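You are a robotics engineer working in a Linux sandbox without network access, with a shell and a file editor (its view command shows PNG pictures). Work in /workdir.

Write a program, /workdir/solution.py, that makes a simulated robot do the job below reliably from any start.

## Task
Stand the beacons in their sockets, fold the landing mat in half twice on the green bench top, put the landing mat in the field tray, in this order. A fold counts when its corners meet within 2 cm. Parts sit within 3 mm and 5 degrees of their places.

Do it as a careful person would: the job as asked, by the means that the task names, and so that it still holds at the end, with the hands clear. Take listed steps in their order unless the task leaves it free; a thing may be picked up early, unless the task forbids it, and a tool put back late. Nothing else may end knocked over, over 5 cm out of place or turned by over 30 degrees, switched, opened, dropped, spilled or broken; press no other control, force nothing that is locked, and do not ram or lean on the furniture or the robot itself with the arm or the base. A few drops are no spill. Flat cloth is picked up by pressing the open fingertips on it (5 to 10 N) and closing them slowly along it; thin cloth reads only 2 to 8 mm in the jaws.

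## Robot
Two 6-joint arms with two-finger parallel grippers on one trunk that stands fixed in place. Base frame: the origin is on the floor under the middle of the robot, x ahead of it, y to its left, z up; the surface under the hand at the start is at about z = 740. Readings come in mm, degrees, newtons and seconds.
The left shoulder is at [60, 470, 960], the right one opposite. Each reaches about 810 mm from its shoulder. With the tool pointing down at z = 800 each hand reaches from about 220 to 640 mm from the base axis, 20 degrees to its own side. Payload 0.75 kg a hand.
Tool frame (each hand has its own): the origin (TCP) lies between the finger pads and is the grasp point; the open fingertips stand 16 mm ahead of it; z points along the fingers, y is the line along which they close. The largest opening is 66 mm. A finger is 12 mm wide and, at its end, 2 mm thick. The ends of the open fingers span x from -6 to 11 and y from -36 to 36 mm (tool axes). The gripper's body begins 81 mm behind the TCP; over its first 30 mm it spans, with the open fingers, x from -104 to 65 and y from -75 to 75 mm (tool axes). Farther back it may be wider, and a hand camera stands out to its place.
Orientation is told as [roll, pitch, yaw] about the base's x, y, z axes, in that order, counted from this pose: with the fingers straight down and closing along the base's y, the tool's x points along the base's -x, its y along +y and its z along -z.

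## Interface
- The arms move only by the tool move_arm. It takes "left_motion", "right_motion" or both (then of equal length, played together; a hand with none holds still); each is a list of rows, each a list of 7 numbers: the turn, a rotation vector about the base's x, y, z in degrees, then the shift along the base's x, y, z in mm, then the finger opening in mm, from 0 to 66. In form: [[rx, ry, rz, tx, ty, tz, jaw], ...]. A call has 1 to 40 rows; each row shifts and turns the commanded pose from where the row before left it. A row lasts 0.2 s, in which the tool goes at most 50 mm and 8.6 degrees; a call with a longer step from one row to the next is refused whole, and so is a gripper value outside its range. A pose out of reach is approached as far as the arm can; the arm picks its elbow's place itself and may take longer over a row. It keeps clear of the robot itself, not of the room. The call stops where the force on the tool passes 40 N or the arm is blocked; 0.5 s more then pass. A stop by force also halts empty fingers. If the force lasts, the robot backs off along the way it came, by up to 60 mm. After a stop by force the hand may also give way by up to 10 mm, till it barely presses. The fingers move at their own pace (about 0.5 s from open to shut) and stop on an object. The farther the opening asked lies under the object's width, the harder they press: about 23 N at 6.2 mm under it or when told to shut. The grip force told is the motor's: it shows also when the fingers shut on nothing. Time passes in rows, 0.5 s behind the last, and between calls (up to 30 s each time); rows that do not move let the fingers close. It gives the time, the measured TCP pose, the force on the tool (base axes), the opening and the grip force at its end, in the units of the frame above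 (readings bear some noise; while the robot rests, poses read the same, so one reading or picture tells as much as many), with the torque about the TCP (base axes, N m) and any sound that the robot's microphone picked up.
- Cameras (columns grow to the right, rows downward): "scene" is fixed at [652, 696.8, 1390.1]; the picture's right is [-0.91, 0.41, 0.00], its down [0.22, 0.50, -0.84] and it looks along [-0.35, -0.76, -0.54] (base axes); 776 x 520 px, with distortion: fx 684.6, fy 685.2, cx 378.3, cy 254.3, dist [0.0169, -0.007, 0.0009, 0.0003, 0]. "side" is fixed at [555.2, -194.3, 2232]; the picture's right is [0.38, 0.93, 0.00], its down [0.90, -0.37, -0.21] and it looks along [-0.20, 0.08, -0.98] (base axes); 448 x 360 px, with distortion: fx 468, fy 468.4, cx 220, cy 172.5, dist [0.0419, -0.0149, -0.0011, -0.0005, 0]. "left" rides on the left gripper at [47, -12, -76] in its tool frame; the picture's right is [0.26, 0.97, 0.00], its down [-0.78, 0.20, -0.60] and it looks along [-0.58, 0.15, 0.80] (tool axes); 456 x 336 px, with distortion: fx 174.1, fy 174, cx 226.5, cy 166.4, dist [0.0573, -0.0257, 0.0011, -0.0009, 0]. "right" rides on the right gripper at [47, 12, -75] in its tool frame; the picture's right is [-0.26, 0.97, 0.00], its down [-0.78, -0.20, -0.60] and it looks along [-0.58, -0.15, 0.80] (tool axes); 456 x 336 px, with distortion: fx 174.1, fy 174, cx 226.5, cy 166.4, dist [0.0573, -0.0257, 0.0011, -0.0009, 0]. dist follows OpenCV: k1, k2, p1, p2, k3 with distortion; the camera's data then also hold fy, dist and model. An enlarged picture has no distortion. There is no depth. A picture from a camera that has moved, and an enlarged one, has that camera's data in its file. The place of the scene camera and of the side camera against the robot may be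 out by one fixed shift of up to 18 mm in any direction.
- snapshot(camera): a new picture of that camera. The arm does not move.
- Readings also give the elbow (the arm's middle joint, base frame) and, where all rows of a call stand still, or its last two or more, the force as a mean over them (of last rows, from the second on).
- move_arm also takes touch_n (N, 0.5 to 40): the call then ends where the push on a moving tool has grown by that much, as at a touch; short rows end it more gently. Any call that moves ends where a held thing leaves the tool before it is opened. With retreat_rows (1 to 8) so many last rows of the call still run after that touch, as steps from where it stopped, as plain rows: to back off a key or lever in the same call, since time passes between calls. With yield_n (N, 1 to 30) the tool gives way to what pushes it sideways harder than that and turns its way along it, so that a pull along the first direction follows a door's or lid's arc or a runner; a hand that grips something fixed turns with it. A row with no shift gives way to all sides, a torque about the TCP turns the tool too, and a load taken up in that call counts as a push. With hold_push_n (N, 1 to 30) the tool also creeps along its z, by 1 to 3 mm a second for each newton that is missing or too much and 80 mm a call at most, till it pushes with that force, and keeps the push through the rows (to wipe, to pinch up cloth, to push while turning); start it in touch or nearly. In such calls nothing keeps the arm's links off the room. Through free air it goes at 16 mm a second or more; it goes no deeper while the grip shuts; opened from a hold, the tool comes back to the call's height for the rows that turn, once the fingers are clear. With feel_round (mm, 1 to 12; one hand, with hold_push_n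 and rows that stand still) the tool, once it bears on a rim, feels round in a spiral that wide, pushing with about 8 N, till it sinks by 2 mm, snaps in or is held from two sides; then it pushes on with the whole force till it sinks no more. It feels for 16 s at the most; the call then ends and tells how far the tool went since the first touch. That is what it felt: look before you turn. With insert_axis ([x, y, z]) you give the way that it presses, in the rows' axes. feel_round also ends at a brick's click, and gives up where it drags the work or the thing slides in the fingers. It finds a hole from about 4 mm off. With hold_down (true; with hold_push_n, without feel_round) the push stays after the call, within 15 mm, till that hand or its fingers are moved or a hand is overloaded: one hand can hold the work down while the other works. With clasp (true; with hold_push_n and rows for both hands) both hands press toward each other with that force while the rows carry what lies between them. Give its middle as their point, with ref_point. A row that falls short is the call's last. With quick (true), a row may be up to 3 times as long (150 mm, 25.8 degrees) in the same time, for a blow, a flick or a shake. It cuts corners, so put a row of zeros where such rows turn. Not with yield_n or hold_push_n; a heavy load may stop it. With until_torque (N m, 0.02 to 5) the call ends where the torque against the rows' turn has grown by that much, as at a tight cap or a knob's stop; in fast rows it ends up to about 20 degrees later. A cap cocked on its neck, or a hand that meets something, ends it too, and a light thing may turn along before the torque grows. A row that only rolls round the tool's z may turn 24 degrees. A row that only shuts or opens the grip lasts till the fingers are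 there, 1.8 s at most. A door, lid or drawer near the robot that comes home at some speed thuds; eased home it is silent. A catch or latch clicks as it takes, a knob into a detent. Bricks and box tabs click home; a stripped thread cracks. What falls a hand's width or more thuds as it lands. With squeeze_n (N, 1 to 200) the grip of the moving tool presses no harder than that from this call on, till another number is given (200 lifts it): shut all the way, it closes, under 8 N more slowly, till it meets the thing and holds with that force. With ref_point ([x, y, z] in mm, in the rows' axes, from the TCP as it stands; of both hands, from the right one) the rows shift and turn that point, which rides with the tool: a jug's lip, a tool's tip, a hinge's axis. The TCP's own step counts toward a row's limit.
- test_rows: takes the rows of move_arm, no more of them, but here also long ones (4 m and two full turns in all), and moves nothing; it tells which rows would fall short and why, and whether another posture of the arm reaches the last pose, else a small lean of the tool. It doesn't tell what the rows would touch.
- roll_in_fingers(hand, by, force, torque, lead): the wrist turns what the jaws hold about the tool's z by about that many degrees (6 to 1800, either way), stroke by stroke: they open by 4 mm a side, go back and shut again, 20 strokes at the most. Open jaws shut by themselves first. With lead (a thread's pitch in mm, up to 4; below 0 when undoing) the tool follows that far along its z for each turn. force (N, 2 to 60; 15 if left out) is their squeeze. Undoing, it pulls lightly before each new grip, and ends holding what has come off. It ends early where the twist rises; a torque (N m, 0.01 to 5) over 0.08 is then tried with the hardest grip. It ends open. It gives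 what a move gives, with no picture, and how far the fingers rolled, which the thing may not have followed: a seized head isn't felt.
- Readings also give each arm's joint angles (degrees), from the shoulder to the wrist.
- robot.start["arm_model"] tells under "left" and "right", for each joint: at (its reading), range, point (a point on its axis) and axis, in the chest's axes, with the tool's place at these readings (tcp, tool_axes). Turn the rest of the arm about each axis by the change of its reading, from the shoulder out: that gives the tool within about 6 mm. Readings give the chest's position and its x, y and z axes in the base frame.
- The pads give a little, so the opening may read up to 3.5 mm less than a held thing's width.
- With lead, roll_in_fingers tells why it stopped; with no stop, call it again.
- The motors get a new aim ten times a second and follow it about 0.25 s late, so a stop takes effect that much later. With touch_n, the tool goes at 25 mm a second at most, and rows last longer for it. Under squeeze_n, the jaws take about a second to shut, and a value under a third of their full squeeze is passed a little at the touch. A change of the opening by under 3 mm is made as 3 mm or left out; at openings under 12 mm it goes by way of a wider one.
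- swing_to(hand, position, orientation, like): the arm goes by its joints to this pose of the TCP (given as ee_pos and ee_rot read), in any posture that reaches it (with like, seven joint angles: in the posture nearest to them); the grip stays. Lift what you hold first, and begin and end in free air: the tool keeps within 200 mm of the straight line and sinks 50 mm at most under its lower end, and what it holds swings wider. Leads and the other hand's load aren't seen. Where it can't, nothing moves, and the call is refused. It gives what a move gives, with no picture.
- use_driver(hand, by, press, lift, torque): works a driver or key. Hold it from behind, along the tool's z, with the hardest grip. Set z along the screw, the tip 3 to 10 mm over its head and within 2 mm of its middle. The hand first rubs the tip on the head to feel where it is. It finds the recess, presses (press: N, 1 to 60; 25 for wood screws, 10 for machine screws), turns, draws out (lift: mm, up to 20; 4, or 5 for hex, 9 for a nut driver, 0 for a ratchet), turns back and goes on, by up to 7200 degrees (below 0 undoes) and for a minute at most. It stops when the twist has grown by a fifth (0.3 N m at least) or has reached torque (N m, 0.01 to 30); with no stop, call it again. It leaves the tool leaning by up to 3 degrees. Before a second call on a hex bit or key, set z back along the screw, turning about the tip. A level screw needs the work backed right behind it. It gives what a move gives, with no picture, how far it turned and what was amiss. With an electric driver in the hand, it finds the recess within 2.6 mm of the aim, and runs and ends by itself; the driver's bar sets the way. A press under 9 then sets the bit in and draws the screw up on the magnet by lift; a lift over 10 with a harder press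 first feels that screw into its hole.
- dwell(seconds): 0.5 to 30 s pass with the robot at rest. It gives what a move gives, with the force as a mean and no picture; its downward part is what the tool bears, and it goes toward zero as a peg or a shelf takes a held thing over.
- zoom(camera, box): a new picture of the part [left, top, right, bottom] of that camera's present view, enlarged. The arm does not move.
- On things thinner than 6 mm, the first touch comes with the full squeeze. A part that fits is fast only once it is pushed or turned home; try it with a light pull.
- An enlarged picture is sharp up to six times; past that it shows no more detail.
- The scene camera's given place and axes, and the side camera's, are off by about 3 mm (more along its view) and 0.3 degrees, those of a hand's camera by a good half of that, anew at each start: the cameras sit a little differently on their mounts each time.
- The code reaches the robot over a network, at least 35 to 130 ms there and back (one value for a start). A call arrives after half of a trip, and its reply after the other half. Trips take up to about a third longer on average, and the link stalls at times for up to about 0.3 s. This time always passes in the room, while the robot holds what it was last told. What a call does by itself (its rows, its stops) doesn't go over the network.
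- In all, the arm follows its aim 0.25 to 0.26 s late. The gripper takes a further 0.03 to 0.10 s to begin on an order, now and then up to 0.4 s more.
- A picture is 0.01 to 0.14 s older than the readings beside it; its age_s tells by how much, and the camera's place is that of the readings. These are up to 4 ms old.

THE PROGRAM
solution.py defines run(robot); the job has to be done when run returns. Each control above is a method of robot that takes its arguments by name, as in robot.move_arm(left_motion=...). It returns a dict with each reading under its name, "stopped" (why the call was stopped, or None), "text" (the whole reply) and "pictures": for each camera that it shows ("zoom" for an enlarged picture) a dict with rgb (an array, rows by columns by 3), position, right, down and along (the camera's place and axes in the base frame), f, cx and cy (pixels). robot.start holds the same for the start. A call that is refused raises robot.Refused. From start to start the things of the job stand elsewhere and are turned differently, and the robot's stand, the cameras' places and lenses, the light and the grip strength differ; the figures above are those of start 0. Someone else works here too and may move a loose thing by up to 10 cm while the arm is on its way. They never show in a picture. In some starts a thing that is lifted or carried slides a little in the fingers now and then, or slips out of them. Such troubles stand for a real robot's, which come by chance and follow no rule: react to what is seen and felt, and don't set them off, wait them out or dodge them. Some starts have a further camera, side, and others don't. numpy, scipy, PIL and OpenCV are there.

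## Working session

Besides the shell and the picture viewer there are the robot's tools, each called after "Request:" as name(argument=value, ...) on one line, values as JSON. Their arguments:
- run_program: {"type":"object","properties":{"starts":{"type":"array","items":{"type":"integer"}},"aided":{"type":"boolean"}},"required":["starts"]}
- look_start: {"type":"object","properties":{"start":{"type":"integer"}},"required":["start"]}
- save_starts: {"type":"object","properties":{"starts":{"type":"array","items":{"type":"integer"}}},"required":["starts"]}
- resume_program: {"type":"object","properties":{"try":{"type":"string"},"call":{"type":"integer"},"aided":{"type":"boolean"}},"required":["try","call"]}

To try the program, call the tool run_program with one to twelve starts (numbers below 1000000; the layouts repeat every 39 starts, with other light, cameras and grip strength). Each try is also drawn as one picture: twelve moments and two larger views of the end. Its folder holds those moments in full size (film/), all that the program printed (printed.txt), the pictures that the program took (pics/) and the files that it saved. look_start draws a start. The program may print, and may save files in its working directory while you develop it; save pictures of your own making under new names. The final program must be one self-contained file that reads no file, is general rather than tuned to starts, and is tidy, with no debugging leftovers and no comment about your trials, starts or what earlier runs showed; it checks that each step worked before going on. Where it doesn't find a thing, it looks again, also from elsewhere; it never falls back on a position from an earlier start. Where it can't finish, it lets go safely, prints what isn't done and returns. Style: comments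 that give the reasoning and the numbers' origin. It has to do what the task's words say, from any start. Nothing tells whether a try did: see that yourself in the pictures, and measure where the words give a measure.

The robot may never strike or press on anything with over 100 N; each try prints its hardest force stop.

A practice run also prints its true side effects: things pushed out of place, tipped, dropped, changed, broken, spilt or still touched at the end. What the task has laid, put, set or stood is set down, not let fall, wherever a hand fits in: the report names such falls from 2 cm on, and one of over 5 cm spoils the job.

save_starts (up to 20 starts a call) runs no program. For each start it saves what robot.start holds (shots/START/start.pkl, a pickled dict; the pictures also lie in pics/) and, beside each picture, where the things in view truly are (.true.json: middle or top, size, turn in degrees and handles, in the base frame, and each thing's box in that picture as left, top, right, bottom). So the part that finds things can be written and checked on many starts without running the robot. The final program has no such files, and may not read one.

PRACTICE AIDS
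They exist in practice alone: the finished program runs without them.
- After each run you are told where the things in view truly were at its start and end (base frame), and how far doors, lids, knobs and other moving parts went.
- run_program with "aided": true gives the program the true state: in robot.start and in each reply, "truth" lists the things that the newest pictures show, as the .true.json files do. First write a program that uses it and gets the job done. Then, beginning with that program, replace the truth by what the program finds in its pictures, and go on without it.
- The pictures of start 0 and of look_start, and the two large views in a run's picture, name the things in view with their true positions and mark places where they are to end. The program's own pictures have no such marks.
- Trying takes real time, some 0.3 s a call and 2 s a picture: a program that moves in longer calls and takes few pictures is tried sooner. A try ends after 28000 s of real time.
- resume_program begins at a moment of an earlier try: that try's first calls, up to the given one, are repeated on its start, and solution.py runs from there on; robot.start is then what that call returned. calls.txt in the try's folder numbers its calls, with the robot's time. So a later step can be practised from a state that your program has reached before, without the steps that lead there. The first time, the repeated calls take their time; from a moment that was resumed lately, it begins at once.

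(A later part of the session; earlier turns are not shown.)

```bash
cd /workdir && cat src/30_rig.py src/35_room.py src/40_beacons.py
```

```text
# ---------------------------------------------------------------- the robot

SIDES = ("left", "right")
OUTWARD = {"left": 1, "right": -1}
LOST = "the held thing left the tool"      # two reasons for which the robot ends a call
SHORT = "out of reach"


class Trouble(Exception):
    """A step did not work; the text says which."""


class Rig:
    """The arms and cameras. Poses given to it and taken from it are true poses in the frame of
    the main fixed camera; it keeps, for each hand, how far the readings lie from those."""

    def __init__(self, robot):
        self.robot = robot
        self.readings = robot.start
        pictures = robot.start["pictures"]
        if "scene" not in pictures: pictures = {n: robot.snapshot(camera=n)["pictures"][n] for n in ("side", "scene")}  #DEV
        if "clock" not in robot.start: self.readings = robot.dwell(seconds=0.5)  #DEV
        self.fixed = {name: View(pictures[name]) for name in ("side", "scene") if name in pictures}
        self.fixed_fits = {}
        self.jaw = dict.fromkeys(SIDES, WIDE)
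        self.error = {side: Pose(np.zeros(3), np.eye(3)) for side in SIDES}
        self.located = dict.fromkeys(SIDES, False)

    def read_pose(self, side):
        R = Rotation.from_euler("xyz", self.readings[side + "_ee_rot"], degrees=True).as_matrix() @ FINGERS_DOWN
        return Pose(np.array(self.readings[side + "_ee_pos"], float), R)

    def pose(self, side):
        read, error = self.read_pose(side), self.error[side]
        return Pose(read.p + error.p, error.R @ read.R)

    def tips(self, side):
        pose = self.pose(side)
        return pose.p + TIP * pose.R[:, 2]

    def opening(self, side):
        return self.readings[side + "_opening"]

    def play(self, rows, **options):
        """One call of move_arm with rows of (turn, shift, jaw) for each hand; returns why it ended early."""
        motions = {side + "_motion": [[*map(float, w), *map(float, d), float(jaw)] for w, d, jaw in some]
                   for side, some in rows.items()}
        self.readings = self.robot.move_arm(**motions, **options)
        for side, some in rows.items():
            self.jaw[side] = some[-1][2]
        log_move(self, rows, options)  #DEV
        return self.readings["stopped"] or next((why for why in (LOST, SHORT) if why in self.readings["text"]), None)

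    def follow(self, paths, step=40.0, jaws=None, again=0, **options):
        """Move the hands together through lists of poses, `step` mm a row at the most. Rows are
        reckoned from the measured pose, so the joints' lag does not pile up. A pose out of reach
        ends the robot's call; the path then goes on with the next one. In free air the path may
        be taken up `again` after a stop: a stretched arm's force reading jumps now and then."""
        last = {side: self.pose(side) for side in paths}
        rows, leg_of_row = {side: [] for side in paths}, []
        jaws = {**self.jaw, **(jaws or {})}
        for number, goals in enumerate(zip(*paths.values())):
            legs = {side: (turn_vector(goal.R @ last[side].R.T), goal.p - last[side].p)
                    for side, goal in zip(paths, goals)}
            count = int(max(max(norm(w) / 8.0, norm(d) / step) for w, d in legs.values())) + 1
            for side, (w, d) in legs.items():
                rows[side] += [(w / count, d / count, jaws[side])] * count
            leg_of_row += [number] * count
            last = dict(zip(paths, goals))
        for first in range(0, len(leg_of_row), 40):
            why = self.play({side: some[first:first + 40] for side, some in rows.items()}, **options)
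            if why == SHORT or why and again:
                row = re.search(r"row (\d+)", self.readings["text"])
                leg = leg_of_row[min(first + (int(row.group(1)) if row else 40), len(leg_of_row)) - 1]
                rest = {side: path[leg + (why == SHORT):] for side, path in paths.items()}
                return self.follow(rest, step, jaws, again - (why != SHORT), **options)
            if why:
                return why
        return None

    def go(self, goals, **options):
        return self.follow({side: [goal] for side, goal in goals.items()}, **options)

    def go_apart(self, goals, **options):
        """Both hands to new poses, well apart while they turn."""
        wide = {side: np.array([0.0, 90.0 * OUTWARD[side], 0.0]) for side in SIDES}
        return self.follow({side: [self.pose(side).shifted(wide[side]), goal.shifted(wide[side]), goal]
                            for side, goal in goals.items()}, step=48.0, **options)

    def settle(self, goals, within=1.5, degrees=0.5, tries=3):
        """Joint friction leaves the tool short of its aim; repeating the rest closes in on it."""
        for _ in range(tries):
            off = {side: goal for side, goal in goals.items()
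                   if norm(goal.p - self.pose(side).p) > within
                   or norm(turn_vector(goal.R @ self.pose(side).R.T)) > degrees}
            if not off or self.go(off):
                break

    def set_jaws(self, jaws, **options):
        return self.play({side: [(np.zeros(3), np.zeros(3), jaw)] for side, jaw in jaws.items()}, **options)

    def hold_still(self, sides, rows, **options):
        return self.play({side: [(np.zeros(3), np.zeros(3), self.jaw[side])] * rows for side in sides}, **options)

    def rise(self, sides, height, step=25.0):
        """Straight up until the fingertips are that high over the bench. After a press the command
        lies up to 30 mm under the tool, and a call ends when something comes off the fingers, so
        one move may not get there."""
        goals = {side: self.pose(side).shifted((BENCH + height - self.tips(side)[2]) * UP) for side in sides}
        for _ in range(4):
            low = {side: goal for side, goal in goals.items() if self.pose(side).p[2] < goal.p[2] - 3 - height / 8}
            if not low:
                break
            self.go(low, step=step)

    def lift(self, sides, by, step=25.0):
        self.rise(sides, min(self.tips(side)[2] for side in sides) - BENCH + by, step)

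    def park(self, sides=SIDES):
        """Straight up, then out beside the shoulders, where the arms hide nothing on the bench."""
        for _ in range(3):
            paths = {}
            for side in sides:
                now, out = self.pose(side), np.sign(SHOULDER[side][1])
                goal = Pose(np.array([235.0, 625.0 * out, 1050.0]), tool_axes(0))
                if norm(goal.p - now.p) > 40:
                    up = now.shifted(UP * max(0.0, 900.0 - now.p[2]))
                    via = Pose(np.array([340.0, 420.0 * out, 1030.0]), goal.R) if now.p[1] * out < 420 else goal
                    paths[side] = [up, via, goal]
            if paths:
                self.follow(paths, step=48.0)

    def balls(self, sides=SIDES):
        return np.vstack([arm_balls(side, self.pose(side)) for side in sides])

    def fixed_view(self, name, around=None):
        """A new picture from a fixed camera, enlarged on the points `around` if given."""
        if around is None:
            reply = self.robot.snapshot(camera=name)
            view = View(reply["pictures"][name], name)
        else:
            whole = self.fixed[name]
            uv = np.clip(whole.project(around), 0, whole.size)
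            half = np.clip((np.ptp(uv, axis=0) / whole.size).max(), 1 / 6, 1) * whole.size / 2
            middle = np.clip((uv.min(0) + uv.max(0)) / 2, half, whole.size - half)
            reply = self.robot.zoom(camera=name, box=[int(x) for x in (*(middle - half), *(middle + half))])
            view = View(reply["pictures"]["zoom"], name)
        log_truth(reply)  #DEV
        if name in self.fixed_fits:
            fit = self.fixed_fits[name]
            view.correct(turn(fit.turn), fit.shift, view.eye)
        view.blind = arm_shadow(view, self.balls())
        return view

    def hand_view(self, side, marks=None, load=None):
        """A new picture from a hand's camera, and the fit that places it among the marks. A good
        fit renews the hand's error: readings are off by up to 6 degrees and, with the fixed
        camera's own shift, 20 mm; from pose to pose that changes by about 1.5 degrees and 4 mm."""
        reply = self.robot.snapshot(camera=side)
        view = View(reply["pictures"][side], side)
        log_truth(reply)  #DEV
        read, error = self.read_pose(side), self.error[side]
        shadow = finger_shadow(view, read, self.opening(side))
        view.correct(error.R, error.p, read.p)
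        view.blind = shadow | arm_shadow(view, self.balls([s for s in SIDES if s != side]))
        if marks is None:
            return view, None
        if load is not None:
            view.blind |= shadow_of(view, load)
        pivot, doubt = read.p + error.p, (1.5, 4.0) if self.located[side] else (4.0, 10.0)
        fit = locate(view, marks, pivot, doubt)
        if fit.met.sum() < 0.6 * fit.in_sight.sum():     # perhaps caught on the wrong edges
            others = [locate(view, marks, pivot, doubt, first=first) for first in doubt[0] * np.r_[np.eye(3), -np.eye(3)]]
            fit = max([fit] + others, key=lambda f: f.met.sum())
        good = fit.met.sum() >= max(20, 0.3 * fit.in_sight.sum())
        if good:
            view.correct(turn(fit.turn), fit.shift, pivot)
            self.error[side] = Pose(error.p + fit.shift, turn(fit.turn) @ error.R)
            self.located[side] = True
        log_fit(self, side + ('' if good else '_BAD'), view, marks, fit)  #DEV
        return view, fit if good else None


# ---------------------------------------------------------------- what lies where

def box(low, high, z=BENCH):
    return np.array([(x, y, z) for x in (low[0], high[0]) for y in (low[1], high[1])], float)


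class Room:
    """What the cameras last showed of the bench, the tray, the beacons and the mat."""

    def __init__(self, rig):
        self.rig = rig
        self.main = next(iter(rig.fixed))
        self.bench = self.cloth = np.zeros((0, 7))
        self.tray, self.beacons = None, []

    @property
    def marks(self):
        return np.vstack([self.bench, self.cloth] + ([self.tray.marks()] if self.tray else []))

    def forget_mat(self):
        """Once the mat has been touched, its old edges would mislead the hands' cameras."""
        self.cloth = self.cloth[:0]

    def survey(self):
        rig = self.rig
        rig.park()
        whole = rig.fixed_view(self.main)
        self.bench = bench_marks(whole)
        self.cloth = edge_marks(whole, ORANGE, 9.0)
        for name in rig.fixed:
            if name != self.main:
                other = rig.fixed_view(name)
                rig.fixed_fits[name] = locate(other, self.marks, other.eye, (0.5, 15.0), (20, 12, 8, 5, 4))
                other.correct(turn(rig.fixed_fits[name].turn), rig.fixed_fits[name].shift, other.eye)  #DEV
                log_fit(rig, name, other, self.marks, rig.fixed_fits[name])  #DEV
        self.look_at_tray()

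    def views_of(self, low, high, marks):
        """Pictures of a part of the bench, one after another for as long as more are asked for:
        from the fixed cameras, then from the right hand held high over it."""
        for name in self.rig.fixed:
            yield self.rig.fixed_view(name, box(low, high))
        for y in (-480.0, -250.0):
            self.rig.go({"right": Pose(np.array([340.0, y, 1040.0]), tool_axes(0, -15))}, step=48.0)
            yield self.rig.hand_view("right", marks)[0]

    def look_at_tray(self):
        low, high = (150, -800), (600, -150)
        for view in self.views_of(low, high, np.vstack([self.bench, self.cloth])):
            tray = find_tray(view, low, high)
            if tray and view.name in self.rig.fixed:
                view = self.rig.fixed_view(view.name, box(tray.middle - 200, tray.middle + 160))
            tray = tray and fit_tray(view, tray)
            if tray:
                self.tray = tray
                say('tray', view.name, rnd(tray.origin, 1), rnd(heading_of(tray.ahead), 1))  #DEV
                return
        raise Trouble("the field tray was not found")

    def look_at_beacons(self):
        self.beacons = []
        for view in self.views_of((170, -800), (800, 100), self.marks):
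            for foot in find_domes(view):
                if all(norm(foot - other) > 30 for other in self.beacons):
                    fitted = fit_dome(view, foot + 4 * UP * self.tray.covers(foot), 0.5)
                    self.beacons.append(foot if fitted is None else fitted)
            if len(self.beacons) >= 3:
                break
        say('beacons', rnd(self.beacons))  #DEV

    def free_spot(self, near):
        """The place on bare bench, 55 mm from everything, that is nearest to `near`."""
        low, high = near - 200, near + 200
        plan = Plan([self.rig.fixed_view(name, box(low, high)) for name in self.rig.fixed], low, high)
        spots = np.argwhere(morph(plan.masks[GREEN] | ~plan.known, cv2.MORPH_ERODE, 55))[:, ::-1] + plan.low
        spots = spots[(spots[:, 0] > 280) & ~self.tray.covers(spots, 55)]
        return at_height(spots[norm(spots - near).argmin()] if len(spots) else near, BENCH)

    def look_at_mat(self, low=(150, -250), high=(800, 600)):
        views = [self.rig.fixed_view(name, box(low, high)) for name in self.rig.fixed]
        self.cloth = edge_marks(views[0], ORANGE, 9.0)
        mat = Mat(Plan(views, low, high))
        if mat.outline is not None: save_plan('mat', mat.plan, [mat.outline], [c.tip for c in mat.corners()]); say('mat', rnd([c.tip for c in mat.corners()]), 'area %.2f' % (mat.area / MAT**2), mat.whole)  #DEV
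        return mat


# ---------------------------------------------------------------- step 1: the beacons

BEACON_JAWS = 58.0     # 11 mm to spare each side, yet clear of a neighbour 70 mm away
SLIDE = 16.0           # a beacon that slides in the fingers catches again this much lower, by its round top
LOW_CARRY = TRAY_RIM + SLIDE + 3            # a carried foot clears the tray and the mat's ridge ...
HIGH_CARRY = BENCH + BEACON_HEIGHT + 22     # ... or also the standing beacons
RIGHTING_LEAN = -32.0  # a fallen beacon is taken at this lean and stands a quarter turn later: at
                       # both ends the hand's body clears the bench by 15 mm or more
DOWN = [0.0, 0.0, -1.0]


def distance_to_leg(point, a, b):
    share = np.clip((point - a) @ (b - a) / max((b - a) @ (b - a), 1e-9), 0, 1)
    return norm(point - a - share * (b - a))


class Beacons:
    """Takes the beacons to their sockets with the right hand, which alone reaches the tray."""

    def __init__(self, rig, room):
        self.rig, self.room = rig, room
        self.grip = np.zeros(3)     # the held beacon's foot in tool axes
        self.lean = 0.0             # the hand's lean with that beacon upright
        self.width = 0.0            # the opening that goes with that grip
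        self.unseen_slide = False
        self.others = []

    def free_sockets(self):
        return [socket for socket in self.room.tray.sockets
                if all(norm((foot - socket)[:2]) > 8 for foot in self.room.beacons)]

    def loose(self):
        return [foot for foot in self.room.beacons
                if all(norm((foot - socket)[:2]) > 8 for socket in self.room.tray.sockets)]

    def run(self):
        rig, room = self.rig, self.room
        for _ in range(14):
            room.look_at_beacons()
            if not self.free_sockets():
                return
            if not self.loose():
                raise Trouble("a beacon was not found")
            try:
                fallen = self.take(min(self.loose(), key=lambda p: norm(p[:2] - room.tray.origin)))
                if fallen:
                    self.pick_up(*fallen)
                elif self.lean > 20 or not self.seat():
                    self.set_aside()
            except Trouble as trouble:
                print("Trying again:", trouble)
                say("TROUBLE", trouble)  #DEV
            self.let_go()
            rig.park(["right"])
            room.look_at_tray()
        raise Trouble("the beacons would not go into their sockets")

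    def grasp_for(self, foot):
        """The most upright grasp within reach whose fingers keep clear of the other things."""
        def cost(heading, lean):
            pose = Pose(foot + GRIP_HEIGHT * UP, tool_axes(heading, lean))
            fingers = foot[:2] + np.outer([-42, -32, 32, 42], left_of(way(heading)))
            gap = min([norm(fingers - other[:2]).min() - BEACON_RADIUS for other in self.others] + [30.0])
            return (2 * abs(lean) + 0.1 * abs(heading) + 3 * (30 - gap) + 50 * self.room.tray.covers(fingers, 4).any()
                    + 50 * max(0, 20 - reach_to_spare("right", pose)) + 50 * max(0, 12 - stand_clearance(pose)))
        return min(itertools.product(range(-60, 91, 15), range(-30, 46, 5)), key=lambda c: cost(*c))

    def take(self, foot):
        """Come down in stages and look at each: the beacon may be moved while the hand is on its
        way. If it turns out to have fallen over, tell how it lies instead of taking it."""
        rig, room = self.rig, self.room
        self.others = [other for other in room.beacons if other is not foot]
        heights, stage = (130.0, 50.0, 0.0), 0
        for _ in range(12):
            if stage == 0:
                heading, self.lean = self.grasp_for(foot)
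                say('TAKE', rnd(foot), heading, self.lean)  #DEV
            goal = Pose(foot + (GRIP_HEIGHT + heights[stage]) * UP, tool_axes(heading, self.lean))
            if rig.go({"right": goal}, step=(48.0, 25.0, 12.0)[stage], jaws={"right": BEACON_JAWS}):
                raise Trouble("the hand met something on its way to a beacon")
            if stage:
                rig.settle({"right": goal}, within=(3.0, 2.0)[stage - 1], degrees=1.0, tries=2)
            view, _ = rig.hand_view("right", room.marks)
            fallen = stage == 0 and find_lying(view, foot, room.tray)
            if fallen:
                return fallen
            before = foot
            fits = (fit_dome(view, guess, 3.0) for guess in [before] + find_domes(view))
            foot = next((fit for fit in fits if fit is not None and norm(fit - before) < 130
                         and all(norm(fit - other) > 25 for other in self.others)), None)
            if foot is None:
                raise Trouble("the beacon is no longer where it stood")
            off = rig.pose("right").R.T @ (foot + GRIP_HEIGHT * UP - rig.pose("right").p)
            if norm(foot - before) > (25, 10, 10)[stage]:
                rig.go({"right": rig.pose("right").shifted(max(heights[1] - heights[stage], 0) * UP)})
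                stage = 0
            elif stage < 2:
                stage += 1
            elif (np.abs(off) < [3, 4, 3]).all():
                break
        else:
            raise Trouble("the hand did not come to rest round the beacon")
        self.shut_on(foot)
        return None

    def shut_on(self, foot):
        self.rig.play({"right": [(np.zeros(3), np.zeros(3), jaw) for jaw in (48, 42, 37, 25)]})
        pose = self.rig.pose("right")
        self.grip, self.width, self.unseen_slide = pose.R.T @ (foot - pose.p), self.rig.opening("right"), False
        self.check_hold()

    def pick_up(self, point, axis):
        """Stand a fallen beacon on the bench. If it lies awkwardly for that, only lay it down
        again where the next attempt will find it handy."""
        rig, room = self.rig, self.room
        spot = room.free_spot(room.tray.middle + [0, 200])
        off = wrap(heading_of(axis) - heading_of(point - SHOULDER["right"]))
        pose = Pose(point, tool_axes(heading_of(axis), RIGHTING_LEAN))
        handy = abs(off) < 115 and reach_to_spare("right", pose) > 15 and stand_clearance(pose) > 10
        say('FALLEN', rnd(point), rnd(axis, 2), handy)  #DEV
        lean = RIGHTING_LEAN if handy else 0.0
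        reverse = 180 * (not handy and abs(off) > 90)      # keeps the wrist off its end stop
        for height, step in ((70, 40.0), (35, 15.0), (3, 10.0)):
            goal = Pose(point + height * UP, reaching("right", point, tool_axes(heading_of(axis) + reverse, lean)).R)
            if rig.go({"right": goal}, step=step, jaws={"right": BEACON_JAWS - 6}):
                break
            if height == 70:    # it may have rolled on
                point, axis = find_lying(rig.hand_view("right", room.marks)[0], point, room.tray) or (point, axis)
            else:
                rig.settle({"right": goal}, within=3.0, degrees=2.0, tries=2)
        self.shut_on(point - GRIP_HEIGHT * at_height(axis, 0))
        rig.lift(["right"], 85)
        self.check_hold()
        if handy:
            self.lean = 90 + RIGHTING_LEAN
            rig.go({"right": self.holding_at(at_height(spot, HIGH_CARRY))}, step=30.0)
            rig.go({"right": self.holding_at(spot + 14 * UP)}, step=12.0)
        else:
            R = tool_axes(heading_of(spot - SHOULDER["right"]) + 80 - reverse)
            rig.follow({"right": [Pose(at_height(spot, z), R) for z in (HIGH_CARRY + 25, BENCH + 34)]}, step=20.0)
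        self.check_hold()
        self.press_down(14)

    def check_hold(self):
        """The opening is steady to 0.3 mm; it narrows by 2 mm when the beacon slides."""
        opening = self.rig.opening("right")
        if not -5 < opening - 2 * DOME_RADIUS < 2.5:      # wider, the tray's wall is caught too
            raise Trouble("the beacon is not in the fingers")
        if opening < self.width - 1.2:
            self.grip = self.grip + SLIDE * tool_axes(0, self.lean).T @ DOWN
            self.width, self.unseen_slide = opening, True
            say('  SLID', opening)  #DEV

    def held_foot(self):
        pose = self.rig.pose("right")
        return pose.p + pose.R @ self.grip

    def holding_at(self, foot):
        """The pose that has the held beacon upright with its foot there."""
        R = tool_axes(heading_of(self.room.tray.ahead), self.lean)
        return Pose(foot - R @ self.grip, R)

    def carry(self, *places):
        """Lift and carry over the places, as low as what stands on the way allows."""
        stops = [self.held_foot()[:2]] + [place[:2] for place in places]
        crowded = any(distance_to_leg(other[:2], a, b) < 65 for other in self.others for a, b in zip(stops, stops[1:]))
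        z = HIGH_CARRY if crowded else LOW_CARRY
        for _ in range(3):      # the soft joints lag behind a lift
            if self.held_foot()[2] < z - 6:
                self.rig.go({"right": self.rig.pose("right").shifted((z - self.held_foot()[2]) * UP)}, step=20.0)
        self.check_hold()
        self.rig.follow({"right": [self.holding_at(at_height(place, z)) for place in places]}, step=30.0)
        self.check_hold()

    def look_at_load(self):
        """Find the held beacon anew (it may slide in the fingers); also tell whether the sockets
        are where they were."""
        self.check_hold()
        marks = self.room.marks
        view, fit = self.rig.hand_view("right", marks, self.held_foot() + BEACON)
        view.masks[AMBER] |= view.masks[YELLOW]      # the dome's rim mirrors the green bench
        fits = (fit_dome(view, self.held_foot() + off * UP, 3.0) for off in (0, -7, 7))
        foot = next((foot for foot in fits if foot is not None), None)
        if foot is not None:
            pose = self.rig.pose("right")
            self.grip, self.unseen_slide = pose.R.T @ (foot - pose.p), False
        say('  grip', rnd(self.grip, 1))  #DEV
        return fit is not None and fit.met[marks[:, 6] == YELLOW].sum() >= 15

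    def seat(self):
        """Stand the held beacon in the farthest free socket; tells whether it went in."""
        rig, room = self.rig, self.room
        for _ in range(3):
            socket = self.free_sockets()[0]
            say('SEAT', rnd(socket, 1))  #DEV
            self.carry(socket[:2] + 75 * room.tray.ahead, socket)
            if self.look_at_load():
                break
            rig.park(["right"])
            room.look_at_tray()
            room.look_at_beacons()
        else:
            return False
        aim = socket[:2]
        for attempt in range(4):
            if self.unseen_slide or (attempt and self.grip[2] > GRIP_HEIGHT + 7):      # held by its top, it pivots
                return False
            rig.settle({"right": self.holding_at(at_height(aim, TRAY_RIM + 18))}, within=3.0, degrees=1.0, tries=2)
            self.sink_to(aim)
            if self.held_foot()[2] > SOCKET_TOP - 2:      # on the rim
                self.look_at_load()
                aim = aim - 0.5 * np.clip((self.held_foot() - socket)[:2], -3, 3)
                say('  RIM', rnd(self.held_foot() - socket, 1))  #DEV
                if attempt < 2:
                    continue
                self.press_down(12, feel_round=3)
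            for _ in range(2):
                if self.held_foot()[2] > TRAY_FLOOR + 2:
                    self.press_down(10)
            self.look_at_load()
            say('  SEATED?', rnd(self.held_foot() - socket, 1))  #DEV
            if self.held_foot()[2] < TRAY_FLOOR + 5:
                return True
        return False

    def sink_to(self, aim):
        """The bore leaves 1 mm all round, but whenever the wrist reverses, its friction tilts the
        hand by a degree, 4 mm at the foot. So the hand only ever sinks, and steers as it does."""
        free = None
        for height in (17, 12, 8, 5, 2.5, -4, -9):
            if height in (12, 5, 2.5):
                self.look_at_load()
            foot = self.held_foot()
            drop = np.clip(foot[2] - SOCKET_TOP - height, 1.5, 12 if height > 0 else 6.5)
            sideways = np.clip(aim - foot[:2], -0.8 * drop, 0.8 * drop) * (height > -9)
            self.rig.play({"right": [(np.zeros(3), at_height(sideways, -drop), self.rig.jaw["right"])]})
            say('   foot', rnd(self.held_foot() - at_height(aim, SOCKET_TOP), 1))  #DEV
            force = self.rig.readings["right_force"][2]
            free = force if free is None else free
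            if force > free + 14:      # more than the joints' friction: it bears on the ring
                break

    def press_down(self, rows, **options):
        self.rig.hold_still(["right"], rows, hold_push_n=7, insert_axis=DOWN, **options)

    def set_aside(self):
        """Stand the held beacon on the bench near the tray, to take it again with a fresh, upright grip."""
        spot = self.room.free_spot(self.room.tray.middle + [0, 200])
        self.carry(spot)
        self.rig.go({"right": self.holding_at(spot + 10 * UP)}, step=12.0)
        self.press_down(14)

    def let_go(self):
        rig = self.rig
        rig.play({"right": [(np.zeros(3), np.zeros(3), jaw) for jaw in (42, BEACON_JAWS)]})
        rig.go({"right": rig.pose("right").shifted(80 * UP)}, step=25.0)
```

```bash
cd /workdir && tail -45 runs/042_start1/log.txt | cut -c1-330; echo; sed -n 395,408p runs/042_start20/log.txt | cut -c1-330; sed -n 455,470p runs/042_start20/log.txt | cut -c1-330
```

```text
  TRUE mat [[300, 16, 747], [317, 21, 744], [308, 8, 746], [291, -5, 749]] top 769.0 open 0.2
  tray score 0.29
  TRUE mat [[299, 16, 747], [317, 21, 744], [308, 8, 746], [291, -5, 749]] top 769.0 open 0.2
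tray side [269.6, -450.4] 0.5
 232 t=229 r [372.3,-111.9,834.5] [2.2,0.0,2.5] F[-6,-7,0] o56.1 g0 squeeze_n  
  TRUE mat [[299, 16, 747], [317, 21, 744], [308, 8, 746], [291, -4, 749]] top 769.0 open 0.2
  fit d62 right [-0.1,-0.4,0.1] [-1,-2,0] sd[0.6,0.4,1.0,2,1,3] 49/101
  edge d63 off -1.9
 234 t=230 r [375.8,-105.3,801.8] [2.6,0.1,2.3] F[-6,-6,2] o56.1 g0   
  fit d64 right [-0.1,0.0,0.4] [0,2,0] sd[0.6,0.4,1.0,1,1,3] 44/92
  edge d65 off 0.0
 236 t=231 r [377.9,-100.6,786.3] [3.0,-0.2,2.9] F[-1,-1,3] o56.1 g0   
 237 t=232 r [377.7,-103.4,777.4] [2.3,-0.2,3.1] F[2,2,3] o56.1 g0   
 238 t=232 r [377.4,-106.7,769.0] [1.4,0.0,2.6] F[0,0,3] o56.1 g0   
 239 t=233 r [375.8,-106.4,766.4] [0.9,-0.2,2.6] F[-4,-6,2] o56.1 g0   
 240 t=236 r [375.9,-105.7,761.0] [0.9,-0.1,2.6] F[-3,-5,6] o56.1 g0 hold_push_n hold_down  
  TRUE mat [[299, 17, 747], [317, 21, 744], [309, 12, 743], [291, -4, 748]] top 767.0 open 0.19
  DOWN [[-79, 118, 7], [-61, 122, 4], [-69, 113, 3], [-87, 97, 8]] tips [376, -105, 5] spread 36
 242 t=244 r [375.7,-103.8,761.2] [1.1,-0.3,2.6] F[-2,-1,7] o2.4 g9 hold_push_n  
  TRUE mat [[301, -8, 748], [315, -5, 744], [306, -18, 745], [292, -26, 743]] top 768.0 open 0.16
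  SHUT 2.4 [[-77, 91, 8], [-63, 94, 4], [-72, 81, 5], [-86, 73, 3]] tips [376, -104, 5] spread 31
 244 t=245 r [375.7,-103.8,761.2] [1.1,-0.3,2.6] F[0,0,7] o2.1 g21   
 245 t=246 r [373.2,-106.9,761.1] [0.3,0.5,2.6] F[5,4,-2] o2.1 g21   
 246 t=247 r [372.1,-108.4,768.1] [-0.2,0.8,2.6] F[-2,-1,-5] o2.1 g21   
 247 t=248 r [376.1,-102.6,778.1] [1.2,-0.4,2.4] F[3,4,-4] o2.1 g21   
PINCH [('right', 2.1, 20.9, -1, [376, -102, 762])]
  TRUE mat [[299, -11, 747], [314, -7, 744], [306, -24, 743], [291, -29, 741]] top 784.0 open 0.16
TAKEN [[297, -15, 7], [312, -11, 4], [304, -28, 3], [289, -33, 1]] tips [[237, 624, 309], [376, -102, 22]] far 15 open 0.16
S0= [[-3, 7, 7], [12, 11, 4], [3, -6, 3], [-12, -11, 1]] at [300, -22] spread 32 flat 32 open 0.16
 249 t=250 r [391.6,-226.0,788.4] [1.0,-0.0,5.1] F[6,6,-3] o2.1 g21   
  TRUE mat [[321, -123, 744], [329, -125, 745], [321, -137, 743], [317, -135, 740]] top 793.0 open 0.15
RIM [[319, -127, 4], [327, -129, 5], [319, -141, 3], [315, -139, 0]] tips [[237, 624, 309], [392, -226, 32]] far 5 open 0.15
S1= [[-1, 7, 4], [7, 5, 5], [-1, -7, 3], [-5, -5, 0]] at [320, -134] spread 16 flat 16 open 0.15
 251 t=254 r [401.3,-524.1,790.6] [1.5,-1.0,1.4] F[-6,2,3] o2.1 g21   
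 252 t=255 r [400.7,-529.1,770.9] [0.4,0.0,1.8] F[-6,3,4] o2.1 g21   
  TRUE mat [[343, -406, 748], [338, -417, 749], [331, -428, 744], [359, -415, 748]] top 781.0 open 0.15
THERE [[340, -410, 8], [335, -421, 9], [328, -432, 4], [356, -419, 8]] tips [[237, 624, 309], [401, -529, 15]] far 31 open 0.15
S2= [[0, 10, 8], [-5, 0, 9], [-12, -11, 4], [16, 1, 8]] at [340, -420] spread 31 flat 31 open 0.15
 254 t=256 r [400.8,-530.9,770.4] [0.3,-0.1,1.8] F[-4,2,3] o22.2 g0   
 255 t=257 r [398.6,-530.8,833.6] [0.6,1.2,1.6] F[-1,2,-6] o22.2 g0   
 256 t=259 r [243.3,-626.5,1056.1] [-0.0,-0.6,0.0] F[2,0,-5] o22.2 g0   
  TRUE mat [[332, -406, 748], [335, -413, 752], [328, -425, 744], [352, -412, 748]] top 775.0 open 0.15
  TRUE mat [[332, -406, 747], [335, -413, 751], [328, -425, 744], [352, -412, 748]] top 775.0 open 0.15
IN [[329, -410, 7], [332, -417, 11], [325, -429, 4], [349, -416, 8]] tips [[237, 624, 309], [243, -627, 300]] far 27 open 0.15
IN= [[-5, 8, 7], [-2, 1, 11], [-9, -11, 4], [15, 2, 8]] at [334, -418] spread 28 flat 27 open 0.15

 248 t=238 l [301.4,-179.9,905.2] [-28.6,-33.5,2.5] F[-2,8,-1] o1.9 g20 | r [419.5,-178.2,913.8] [1.0,-0.5,-13.3] F[8,8,-1] o1.9 g20   
  TRUE mat [[345, 42, 741], [285, -192, 893], [306, -201, 854], [366, 62, 740]] top 926.0 open 0.28
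  TRUE mat [[343, 39, 741], [285, -192, 893], [306, -202, 854], [366, 58, 741]] top 926.0 open 0.28
DRAWN [[346, 33, 1], [288, -199, 153], [309, -209, 114], [369, 52, 1]] tips [[309, -187, 153], [420, -178, 158]] far 290 open 0.28
  TRUE mat [[343, 37, 741], [284, -192, 893], [306, -203, 854], [366, 56, 741]] top 926.0 open 0.28
  corner d69 [337, 37] was [343, 52]
AIM2 fixed 30 [337, 37] true [[9, -6], [32, 13]]
 252 t=241 l [341.2,-31.4,849.9] [-1.2,-25.0,-12.9] F[3,-30,6] o1.9 g20 | r [461.9,-54.6,867.9] [4.3,0.2,-13.0] F[-8,-15,-1] o1.9 g20  stopped in row 10 (left hand): the force on the tool passed its limit at 46 N (the readings are from after the 
 253 t=242 l [341.3,-31.5,849.9] [-1.2,-25.1,-13.0] F[0,5,-3] o1.9 g20 | r [462.0,-54.6,867.9] [4.3,0.2,-13.0] F[-8,-5,-3] o1.9 g20  stopped in row 1 (left hand): the force on the tool passed its limit at 45 N (the readings are from after the  
 254 t=243 l [346.7,-27.0,848.7] [0.5,-27.2,-12.8] F[4,-9,-1] o1.9 g20 | r [462.5,-48.5,863.3] [4.3,0.3,-13.0] F[-12,-12,-2] o1.9 g20   
  TRUE mat [[341, 27, 742], [329, -30, 830], [352, -71, 798], [364, 45, 741]] top 871.0 open 0.18
  corner d70 [337, 21] was [337, 37]
AIM2 True [337, 21] true [[7, 0, 2], [30, 18, 1]] held [[-22, -8, -4], [1, -49, -36]]
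 256 t=244 l [348.0,-27.9,830.0] [-1.2,-29.3,-12.8] F[1,-4,3] o1.9 g20 | r [463.3,-44.4,812.3] [3.6,1.3,-13.3] F[-11,-12,1] o1.9 g20   
 287 t=272 r [395.9,-69.6,755.5] [-0.2,0.5,-3.2] F[0,-1,-1] o2.2 g21   
 288 t=273 r [397.3,-66.8,768.0] [0.3,0.4,-3.2] F[-1,-2,-5] o2.2 g20   
 289 t=274 r [401.6,-62.4,778.2] [1.8,-0.7,-2.6] F[5,7,-3] o2.2 g20   
PINCH [('right', 2.2, 20.2, 3, [402, -62, 762])]
  TRUE mat [[333, 25, 743], [339, 21, 767], [351, -53, 765], [358, 42, 740]] top 791.0 open 0.15
TAKEN [[336, 19, 3], [342, 15, 27], [354, -59, 25], [361, 36, 0]] tips [[232, 623, 312], [402, -62, 22]] far 98 open 0.15
S0= [[-12, 16, 3], [-6, 12, 27], [6, -62, 25], [13, 33, 0]] at [348, 2] spread 99 flat 95 open 0.15
  TEXT 20 rows: right joints allow a turn about the tool's z of: [120.0, -220.0] / stops so far: 3, the hardest at 79 N / stopped in row 4 (right hand): the force on the tool passed its limit at 79 N (the readings are from after the stop); the commanded pose is now the measured one
 291 t=276 r [401.9,-72.6,779.8] [1.2,-0.5,-2.5] F[-5,-20,-6] o2.2 g20  stopped in row 4 (right hand): the force on the tool passed its limit at 79 N (the readings are from after the 
  TEXT 18 rows: right joints allow a turn about the tool's z of: [120.0, -220.0] / stops so far: 4, the hardest at 79 N / stopped in row 3 (right hand): the force on the tool passed its limit at 45 N (the readings are from after the stop); the commanded pose is now the measured one
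 292 t=276 r [401.5,-73.3,779.1] [1.2,-0.4,-2.6] F[0,-1,-1] o2.2 g20  stopped in row 3 (right hand): the force on the tool passed its limit at 45 N (the readings are from after the 
 293 t=280 r [399.9,-286.2,779.6] [0.0,1.3,-0.1] F[7,5,-3] o2.2 g20   
  TRUE mat [[327, -185, 743], [338, -192, 763], [346, -273, 770], [360, -170, 741]] top 790.0 open 0.15
RIM [[330, -192, 3], [341, -199, 23], [349, -280, 30], [363, -177, 1]] tips [[232, 623, 312], [400, -286, 24]] far 108 open 0.15
S1= [[-16, 20, 3], [-5, 13, 23], [3, -68, 30], [17, 35, 1]] at [345, -212] spread 108 flat 104 open 0.15
 295 t=286 r [405.3,-576.6,790.5] [1.4,-1.0,0.1] F[-6,3,4] o2.2 g20   
```

View /workdir/runs/042_start1/film.png

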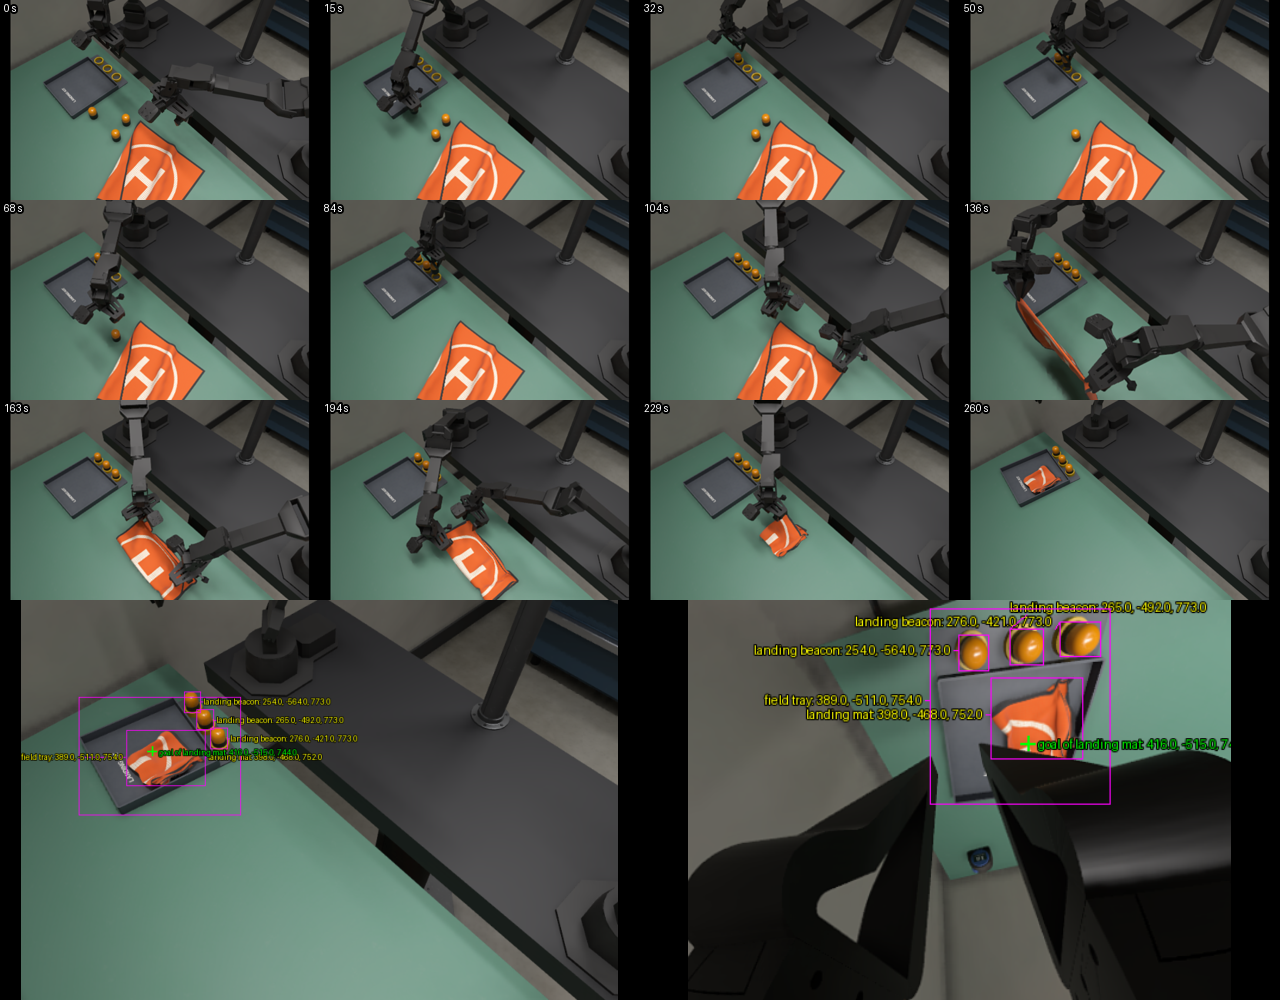

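```bash
cd /workdir && cat src/00*.py src/10_geometry.py src/25_mat.py; cat build.py; ls src
```

```text
import copy
import itertools
import re
from functools import cached_property
from typing import NamedTuple

import cv2
import numpy as np
from scipy.spatial.transform import Rotation

# Lengths are in mm, angles in degrees, forces in N; places are in the base frame.
BENCH = 740.0            # height of the bench top, from the task
TIP = 16.0               # the fingertips stand this far ahead of the TCP
WIDE = 66.0              # largest opening
UPPER_ARM, FOREARM, WRIST = 305.8, 300.0, 199.7   # link lengths, from the arm model
SHOULDER = {"left": np.array([60.0, 470.0, 960.0]), "right": np.array([60.0, -470.0, 960.0])}
STAND_FRONT, STAND_TOP = 173.0, 846.0             # the robot's own stand, triangulated in pictures
FINGERS_DOWN = np.diag([-1.0, 1.0, -1.0])         # tool axes at roll = pitch = yaw = 0
UP = np.array([0.0, 0.0, 1.0])


class Pose(NamedTuple):
    """Place of a TCP and the tool's axes (as columns)."""
    p: np.ndarray
    R: np.ndarray

    def shifted(self, by):
        return Pose(self.p + by, self.R)


def unit(v):
    v = np.asarray(v, float)
    return v / max(np.linalg.norm(v), 1e-9)


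def norm(v):
    return np.linalg.norm(v, axis=-1)


def at_height(xy, z):
    return np.array([xy[0], xy[1], z], float)


def way(angle):
    """Level unit vector (x, y) of a heading."""
    return np.array([np.cos(np.radians(angle)), np.sin(np.radians(angle))])


def heading_of(v):
    return float(np.degrees(np.arctan2(v[1], v[0])))


def wrap(angle):
    return (angle + 180.0) % 360.0 - 180.0


def left_of(v):
    """The (x, y) vector or vectors turned a quarter turn to the left."""
    return np.stack([-v[..., 1], v[..., 0]], -1)


def turn(vector):
    return Rotation.from_rotvec(vector, degrees=True).as_matrix()


def turn_vector(R):
    return Rotation.from_matrix(R).as_rotvec(degrees=True)


def tool_axes(heading, lean=0.0):
    """Fingers down, the hand camera looking toward `heading`, the fingertips leaning that way by
    `lean`. The lean is about the closing line, so both fingertips stay at one height."""
    return Rotation.from_euler("yz", [-lean, heading], degrees=True).as_matrix() @ FINGERS_DOWN


def tips_at(point, R):
    """The pose that has the middle between the fingertips at `point`."""
    return Pose(np.asarray(point, float) - TIP * R[:, 2], R)


def reach_to_spare(side, pose):
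    """How much farther out the wrist could go. Joint 2 ends with the upper arm 9 degrees above
    level, which shortens the reach for wrists below that line."""
    d = pose.p - WRIST * pose.R[:, 2] - SHOULDER[side]
    out = np.hypot(d[0], d[1])
    if d[2] > out * np.tan(np.radians(9.0)):
        return UPPER_ARM + FOREARM - np.hypot(out, d[2])
    elbow = UPPER_ARM * way(9.0)
    if out < elbow[0]:
        return FOREARM
    return FOREARM - np.hypot(out - elbow[0], d[2] - elbow[1])


def reaching(side, point, R, sideways=False):
    """The pose with the fingertips at `point` and the axes R, tipped away from the shoulder (or
    only along y) by as little as brings it well within reach."""
    axis = at_height(-left_of(unit((point - SHOULDER[side])[:2] * [not sideways, 1])), 0)
    poses = [tips_at(point, turn(tilt * axis) @ R) for tilt in range(0, 57, 4)]
    return next((pose for pose in poses if reach_to_spare(side, pose) > 20), poses[-1])


# The hand's bulk as boxes in tool axes: finger rail, hand camera, the housing opposite it, wrist.
HAND_BOXES = np.array([[(-35, -76, -125), (30, 76, -81)], [(30, -32, -100), (66, 32, -60)],
                       [(-104, -28, -150), (-35, 28, -81)], [(-40, -45, -230), (40, 45, -125)]], float)
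HAND = np.array([corner for low, high in HAND_BOXES for corner in itertools.product(*zip(low, high))])


def stand_clearance(pose):
    corners = pose.p + HAND @ pose.R.T
    return np.maximum(corners[:, 0] - STAND_FRONT, corners[:, 2] - STAND_TOP).min()


def gap_between(a, b):
    """The gap between two hands, from a grid of points in each to the boxes of the other."""
    grid = np.array(list(itertools.product(np.linspace(0, 1, 6), repeat=3)))
    body = np.vstack([low + (high - low) * grid for low, high in HAND_BOXES])

    def one_way(a, b):
        points = ((a.p + body @ a.R.T - b.p) @ b.R)[:, None]
        return norm(points - np.clip(points, HAND_BOXES[:, 0], HAND_BOXES[:, 1])).min()
    return min(one_way(a, b), one_way(b, a))


def elbow_of(side, pose):
    """The elbow's place (elbow up) for a pose."""
    d = pose.p - WRIST * pose.R[:, 2] - SHOULDER[side]
    out, far = np.hypot(d[0], d[1]), min(norm(d), UPPER_ARM + FOREARM - 1)
    rise = np.arctan2(d[2], out) + np.arccos((UPPER_ARM**2 + far**2 - FOREARM**2) / (2 * UPPER_ARM * far))
    return SHOULDER[side] + UPPER_ARM * at_height(np.cos(rise) * d[:2] / out, np.sin(rise))


def arm_balls(side, pose):
    """Balls (x, y, z, radius) that cover an arm, to tell what it hides from a camera."""
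    wrist, elbow = pose.p - WRIST * pose.R[:, 2], elbow_of(side, pose)
    balls = [(*(a + (b - a) * t), 55.0)
             for a, b in ((SHOULDER[side] - 110 * UP, SHOULDER[side]), (SHOULDER[side], elbow), (elbow, wrist))
             for t in np.linspace(0, 1, 8)]
    hand = [(0, 0, -170, 55), (0, 0, -120, 55), (0, 50, -100, 50), (0, -50, -100, 50), (-75, 0, -120, 55),
            (45, 0, -85, 32), (0, 35, -50, 42), (0, -35, -50, 42), (0, 25, -5, 30), (0, -25, -5, 30)]
    return np.array(balls + [(*(pose.p + pose.R @ ball[:3]), ball[3]) for ball in hand])


def hidden(eye, points, balls):
    """Which points an eye cannot see for the balls or for the robot's stand."""
    d = points - eye
    far = norm(d)
    d = d / far[:, None]
    out = np.zeros(len(points), bool)
    for *middle, radius in balls:
        to = np.array(middle) - eye
        along = d @ to
        out |= (along > 0) & (along < far + radius) & (to @ to - along**2 < radius**2)
    if eye[2] > STAND_TOP:
        crossing = eye[0] + d[:, 0] * (STAND_TOP - eye[2]) / np.minimum(d[:, 2], -1e-6)
        out |= crossing < STAND_FRONT + 4
    return out


# ---------------------------------------------------------------- the mat in a plan

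MAT = 360.0      # the mat's side and the width of its dark hem, measured in enlarged pictures
HEM = 8.0


class Corner(NamedTuple):
    """A corner of the mat's outline: its tip and the directions of its two edges. Seen from the
    tip, `port` is the edge on the left."""
    tip: np.ndarray
    port: np.ndarray
    starboard: np.ndarray

    @property
    def inward(self):
        return unit(self.port + self.starboard)


class Mat:
    """The mat's outline in a plan: the largest orange patch with its print and its hem."""

    def __init__(self, plan):
        self.plan = plan
        self.outline = None
        count, labels, stats, _ = cv2.connectedComponentsWithStats(
            morph(morph(plan.masks[ORANGE], cv2.MORPH_OPEN, 1), cv2.MORPH_CLOSE, 12).astype(np.uint8))
        if count < 2 or stats[1:, cv2.CC_STAT_AREA].max() < 2000:
            return
        cloth = labels == 1 + stats[1:, cv2.CC_STAT_AREA].argmax()
        # At a square corner the hem reaches 1.4 times its width beyond the orange.
        hem = morph(cloth, cv2.MORPH_DILATE, int(1.5 * HEM) + 2) & ~plan.masks[GREEN] & ~plan.masks[AMBER] & plan.known
        rim = max(cv2.findContours(morph(cloth | hem, cv2.MORPH_OPEN, 1).astype(np.uint8), cv2.RETR_EXTERNAL,
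                                   cv2.CHAIN_APPROX_NONE)[0], key=cv2.contourArea)
        if cv2.contourArea(rim, True) < 0:
            rim = rim[::-1]
        self.mask = cv2.fillPoly(np.zeros(cloth.shape, np.uint8), [rim], 1) > 0
        self.outline = rim[:, 0] + plan.low     # counterclockwise
        self.area = float(self.mask.sum())
        self.middle = np.argwhere(self.mask).mean(0)[::-1] + plan.low
        self.whole = not (morph(self.mask, cv2.MORPH_DILATE, 4) & ~plan.known).any()

    def corners(self):
        """The four corners of the largest quadrilateral in the outline, counterclockwise."""
        hull = np.sort(cv2.convexHull(self.outline.astype(np.float32), returnPoints=False)[:, 0])
        points = self.outline[hull]
        best, picked = -1.0, None
        for i in range(len(points)):
            for j in range(i + 2, len(points)):
                height = (points - points[i]) @ left_of(points[j] - points[i])
                if np.ptp(height) > best:
                    best, picked = np.ptp(height), (i, j, height.argmin(), height.argmax())
        return [self.corner_at(hull[k]) for k in sorted(picked)]

    def corner_at(self, index):
        n = len(self.outline)
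        tip = self.outline[index]
        edges = []
        for sense in (-1, 1):
            run = self.outline[(index + sense * np.arange(1, 70)) % n]
            run = run[(norm(run - tip) > 6) & (norm(run - tip) < 50)]
            edges.append(unit(run.mean(0) - tip) if len(run) else unit(self.middle - tip))
        return Corner(tip.astype(float), *edges)
#!/usr/bin/env python3
"""build.py [final] [extra files]: joins src/ into solution.py"""
import sys, glob, re
final = 'final' in sys.argv
extra = [a for a in sys.argv[1:] if a.endswith('.py')]
out = ''
for f in sorted(glob.glob('/workdir/src/*.py')):
    if final and '_dev' in f: continue
    out += open(f).read()
for f in extra: out += '\n\n' + open(f).read()
if final: out = ''.join(l for l in out.splitlines(True) if '#DEV' not in l)
dest = '/workdir/dev/lib.py' if 'lib' in sys.argv else '/workdir/solution.py'
open(dest, 'w').write(out); compile(out, dest, 'exec'); print(dest, len(out.splitlines()), 'lines')
05_dev.py
10_geometry.py
20_vision.py
22_kit.py
25_mat.py
30_rig.py
35_room.py
40_beacons.py
50_pinch.py
60_fold.pycat: 'src/00*.py': No such file or directory
```

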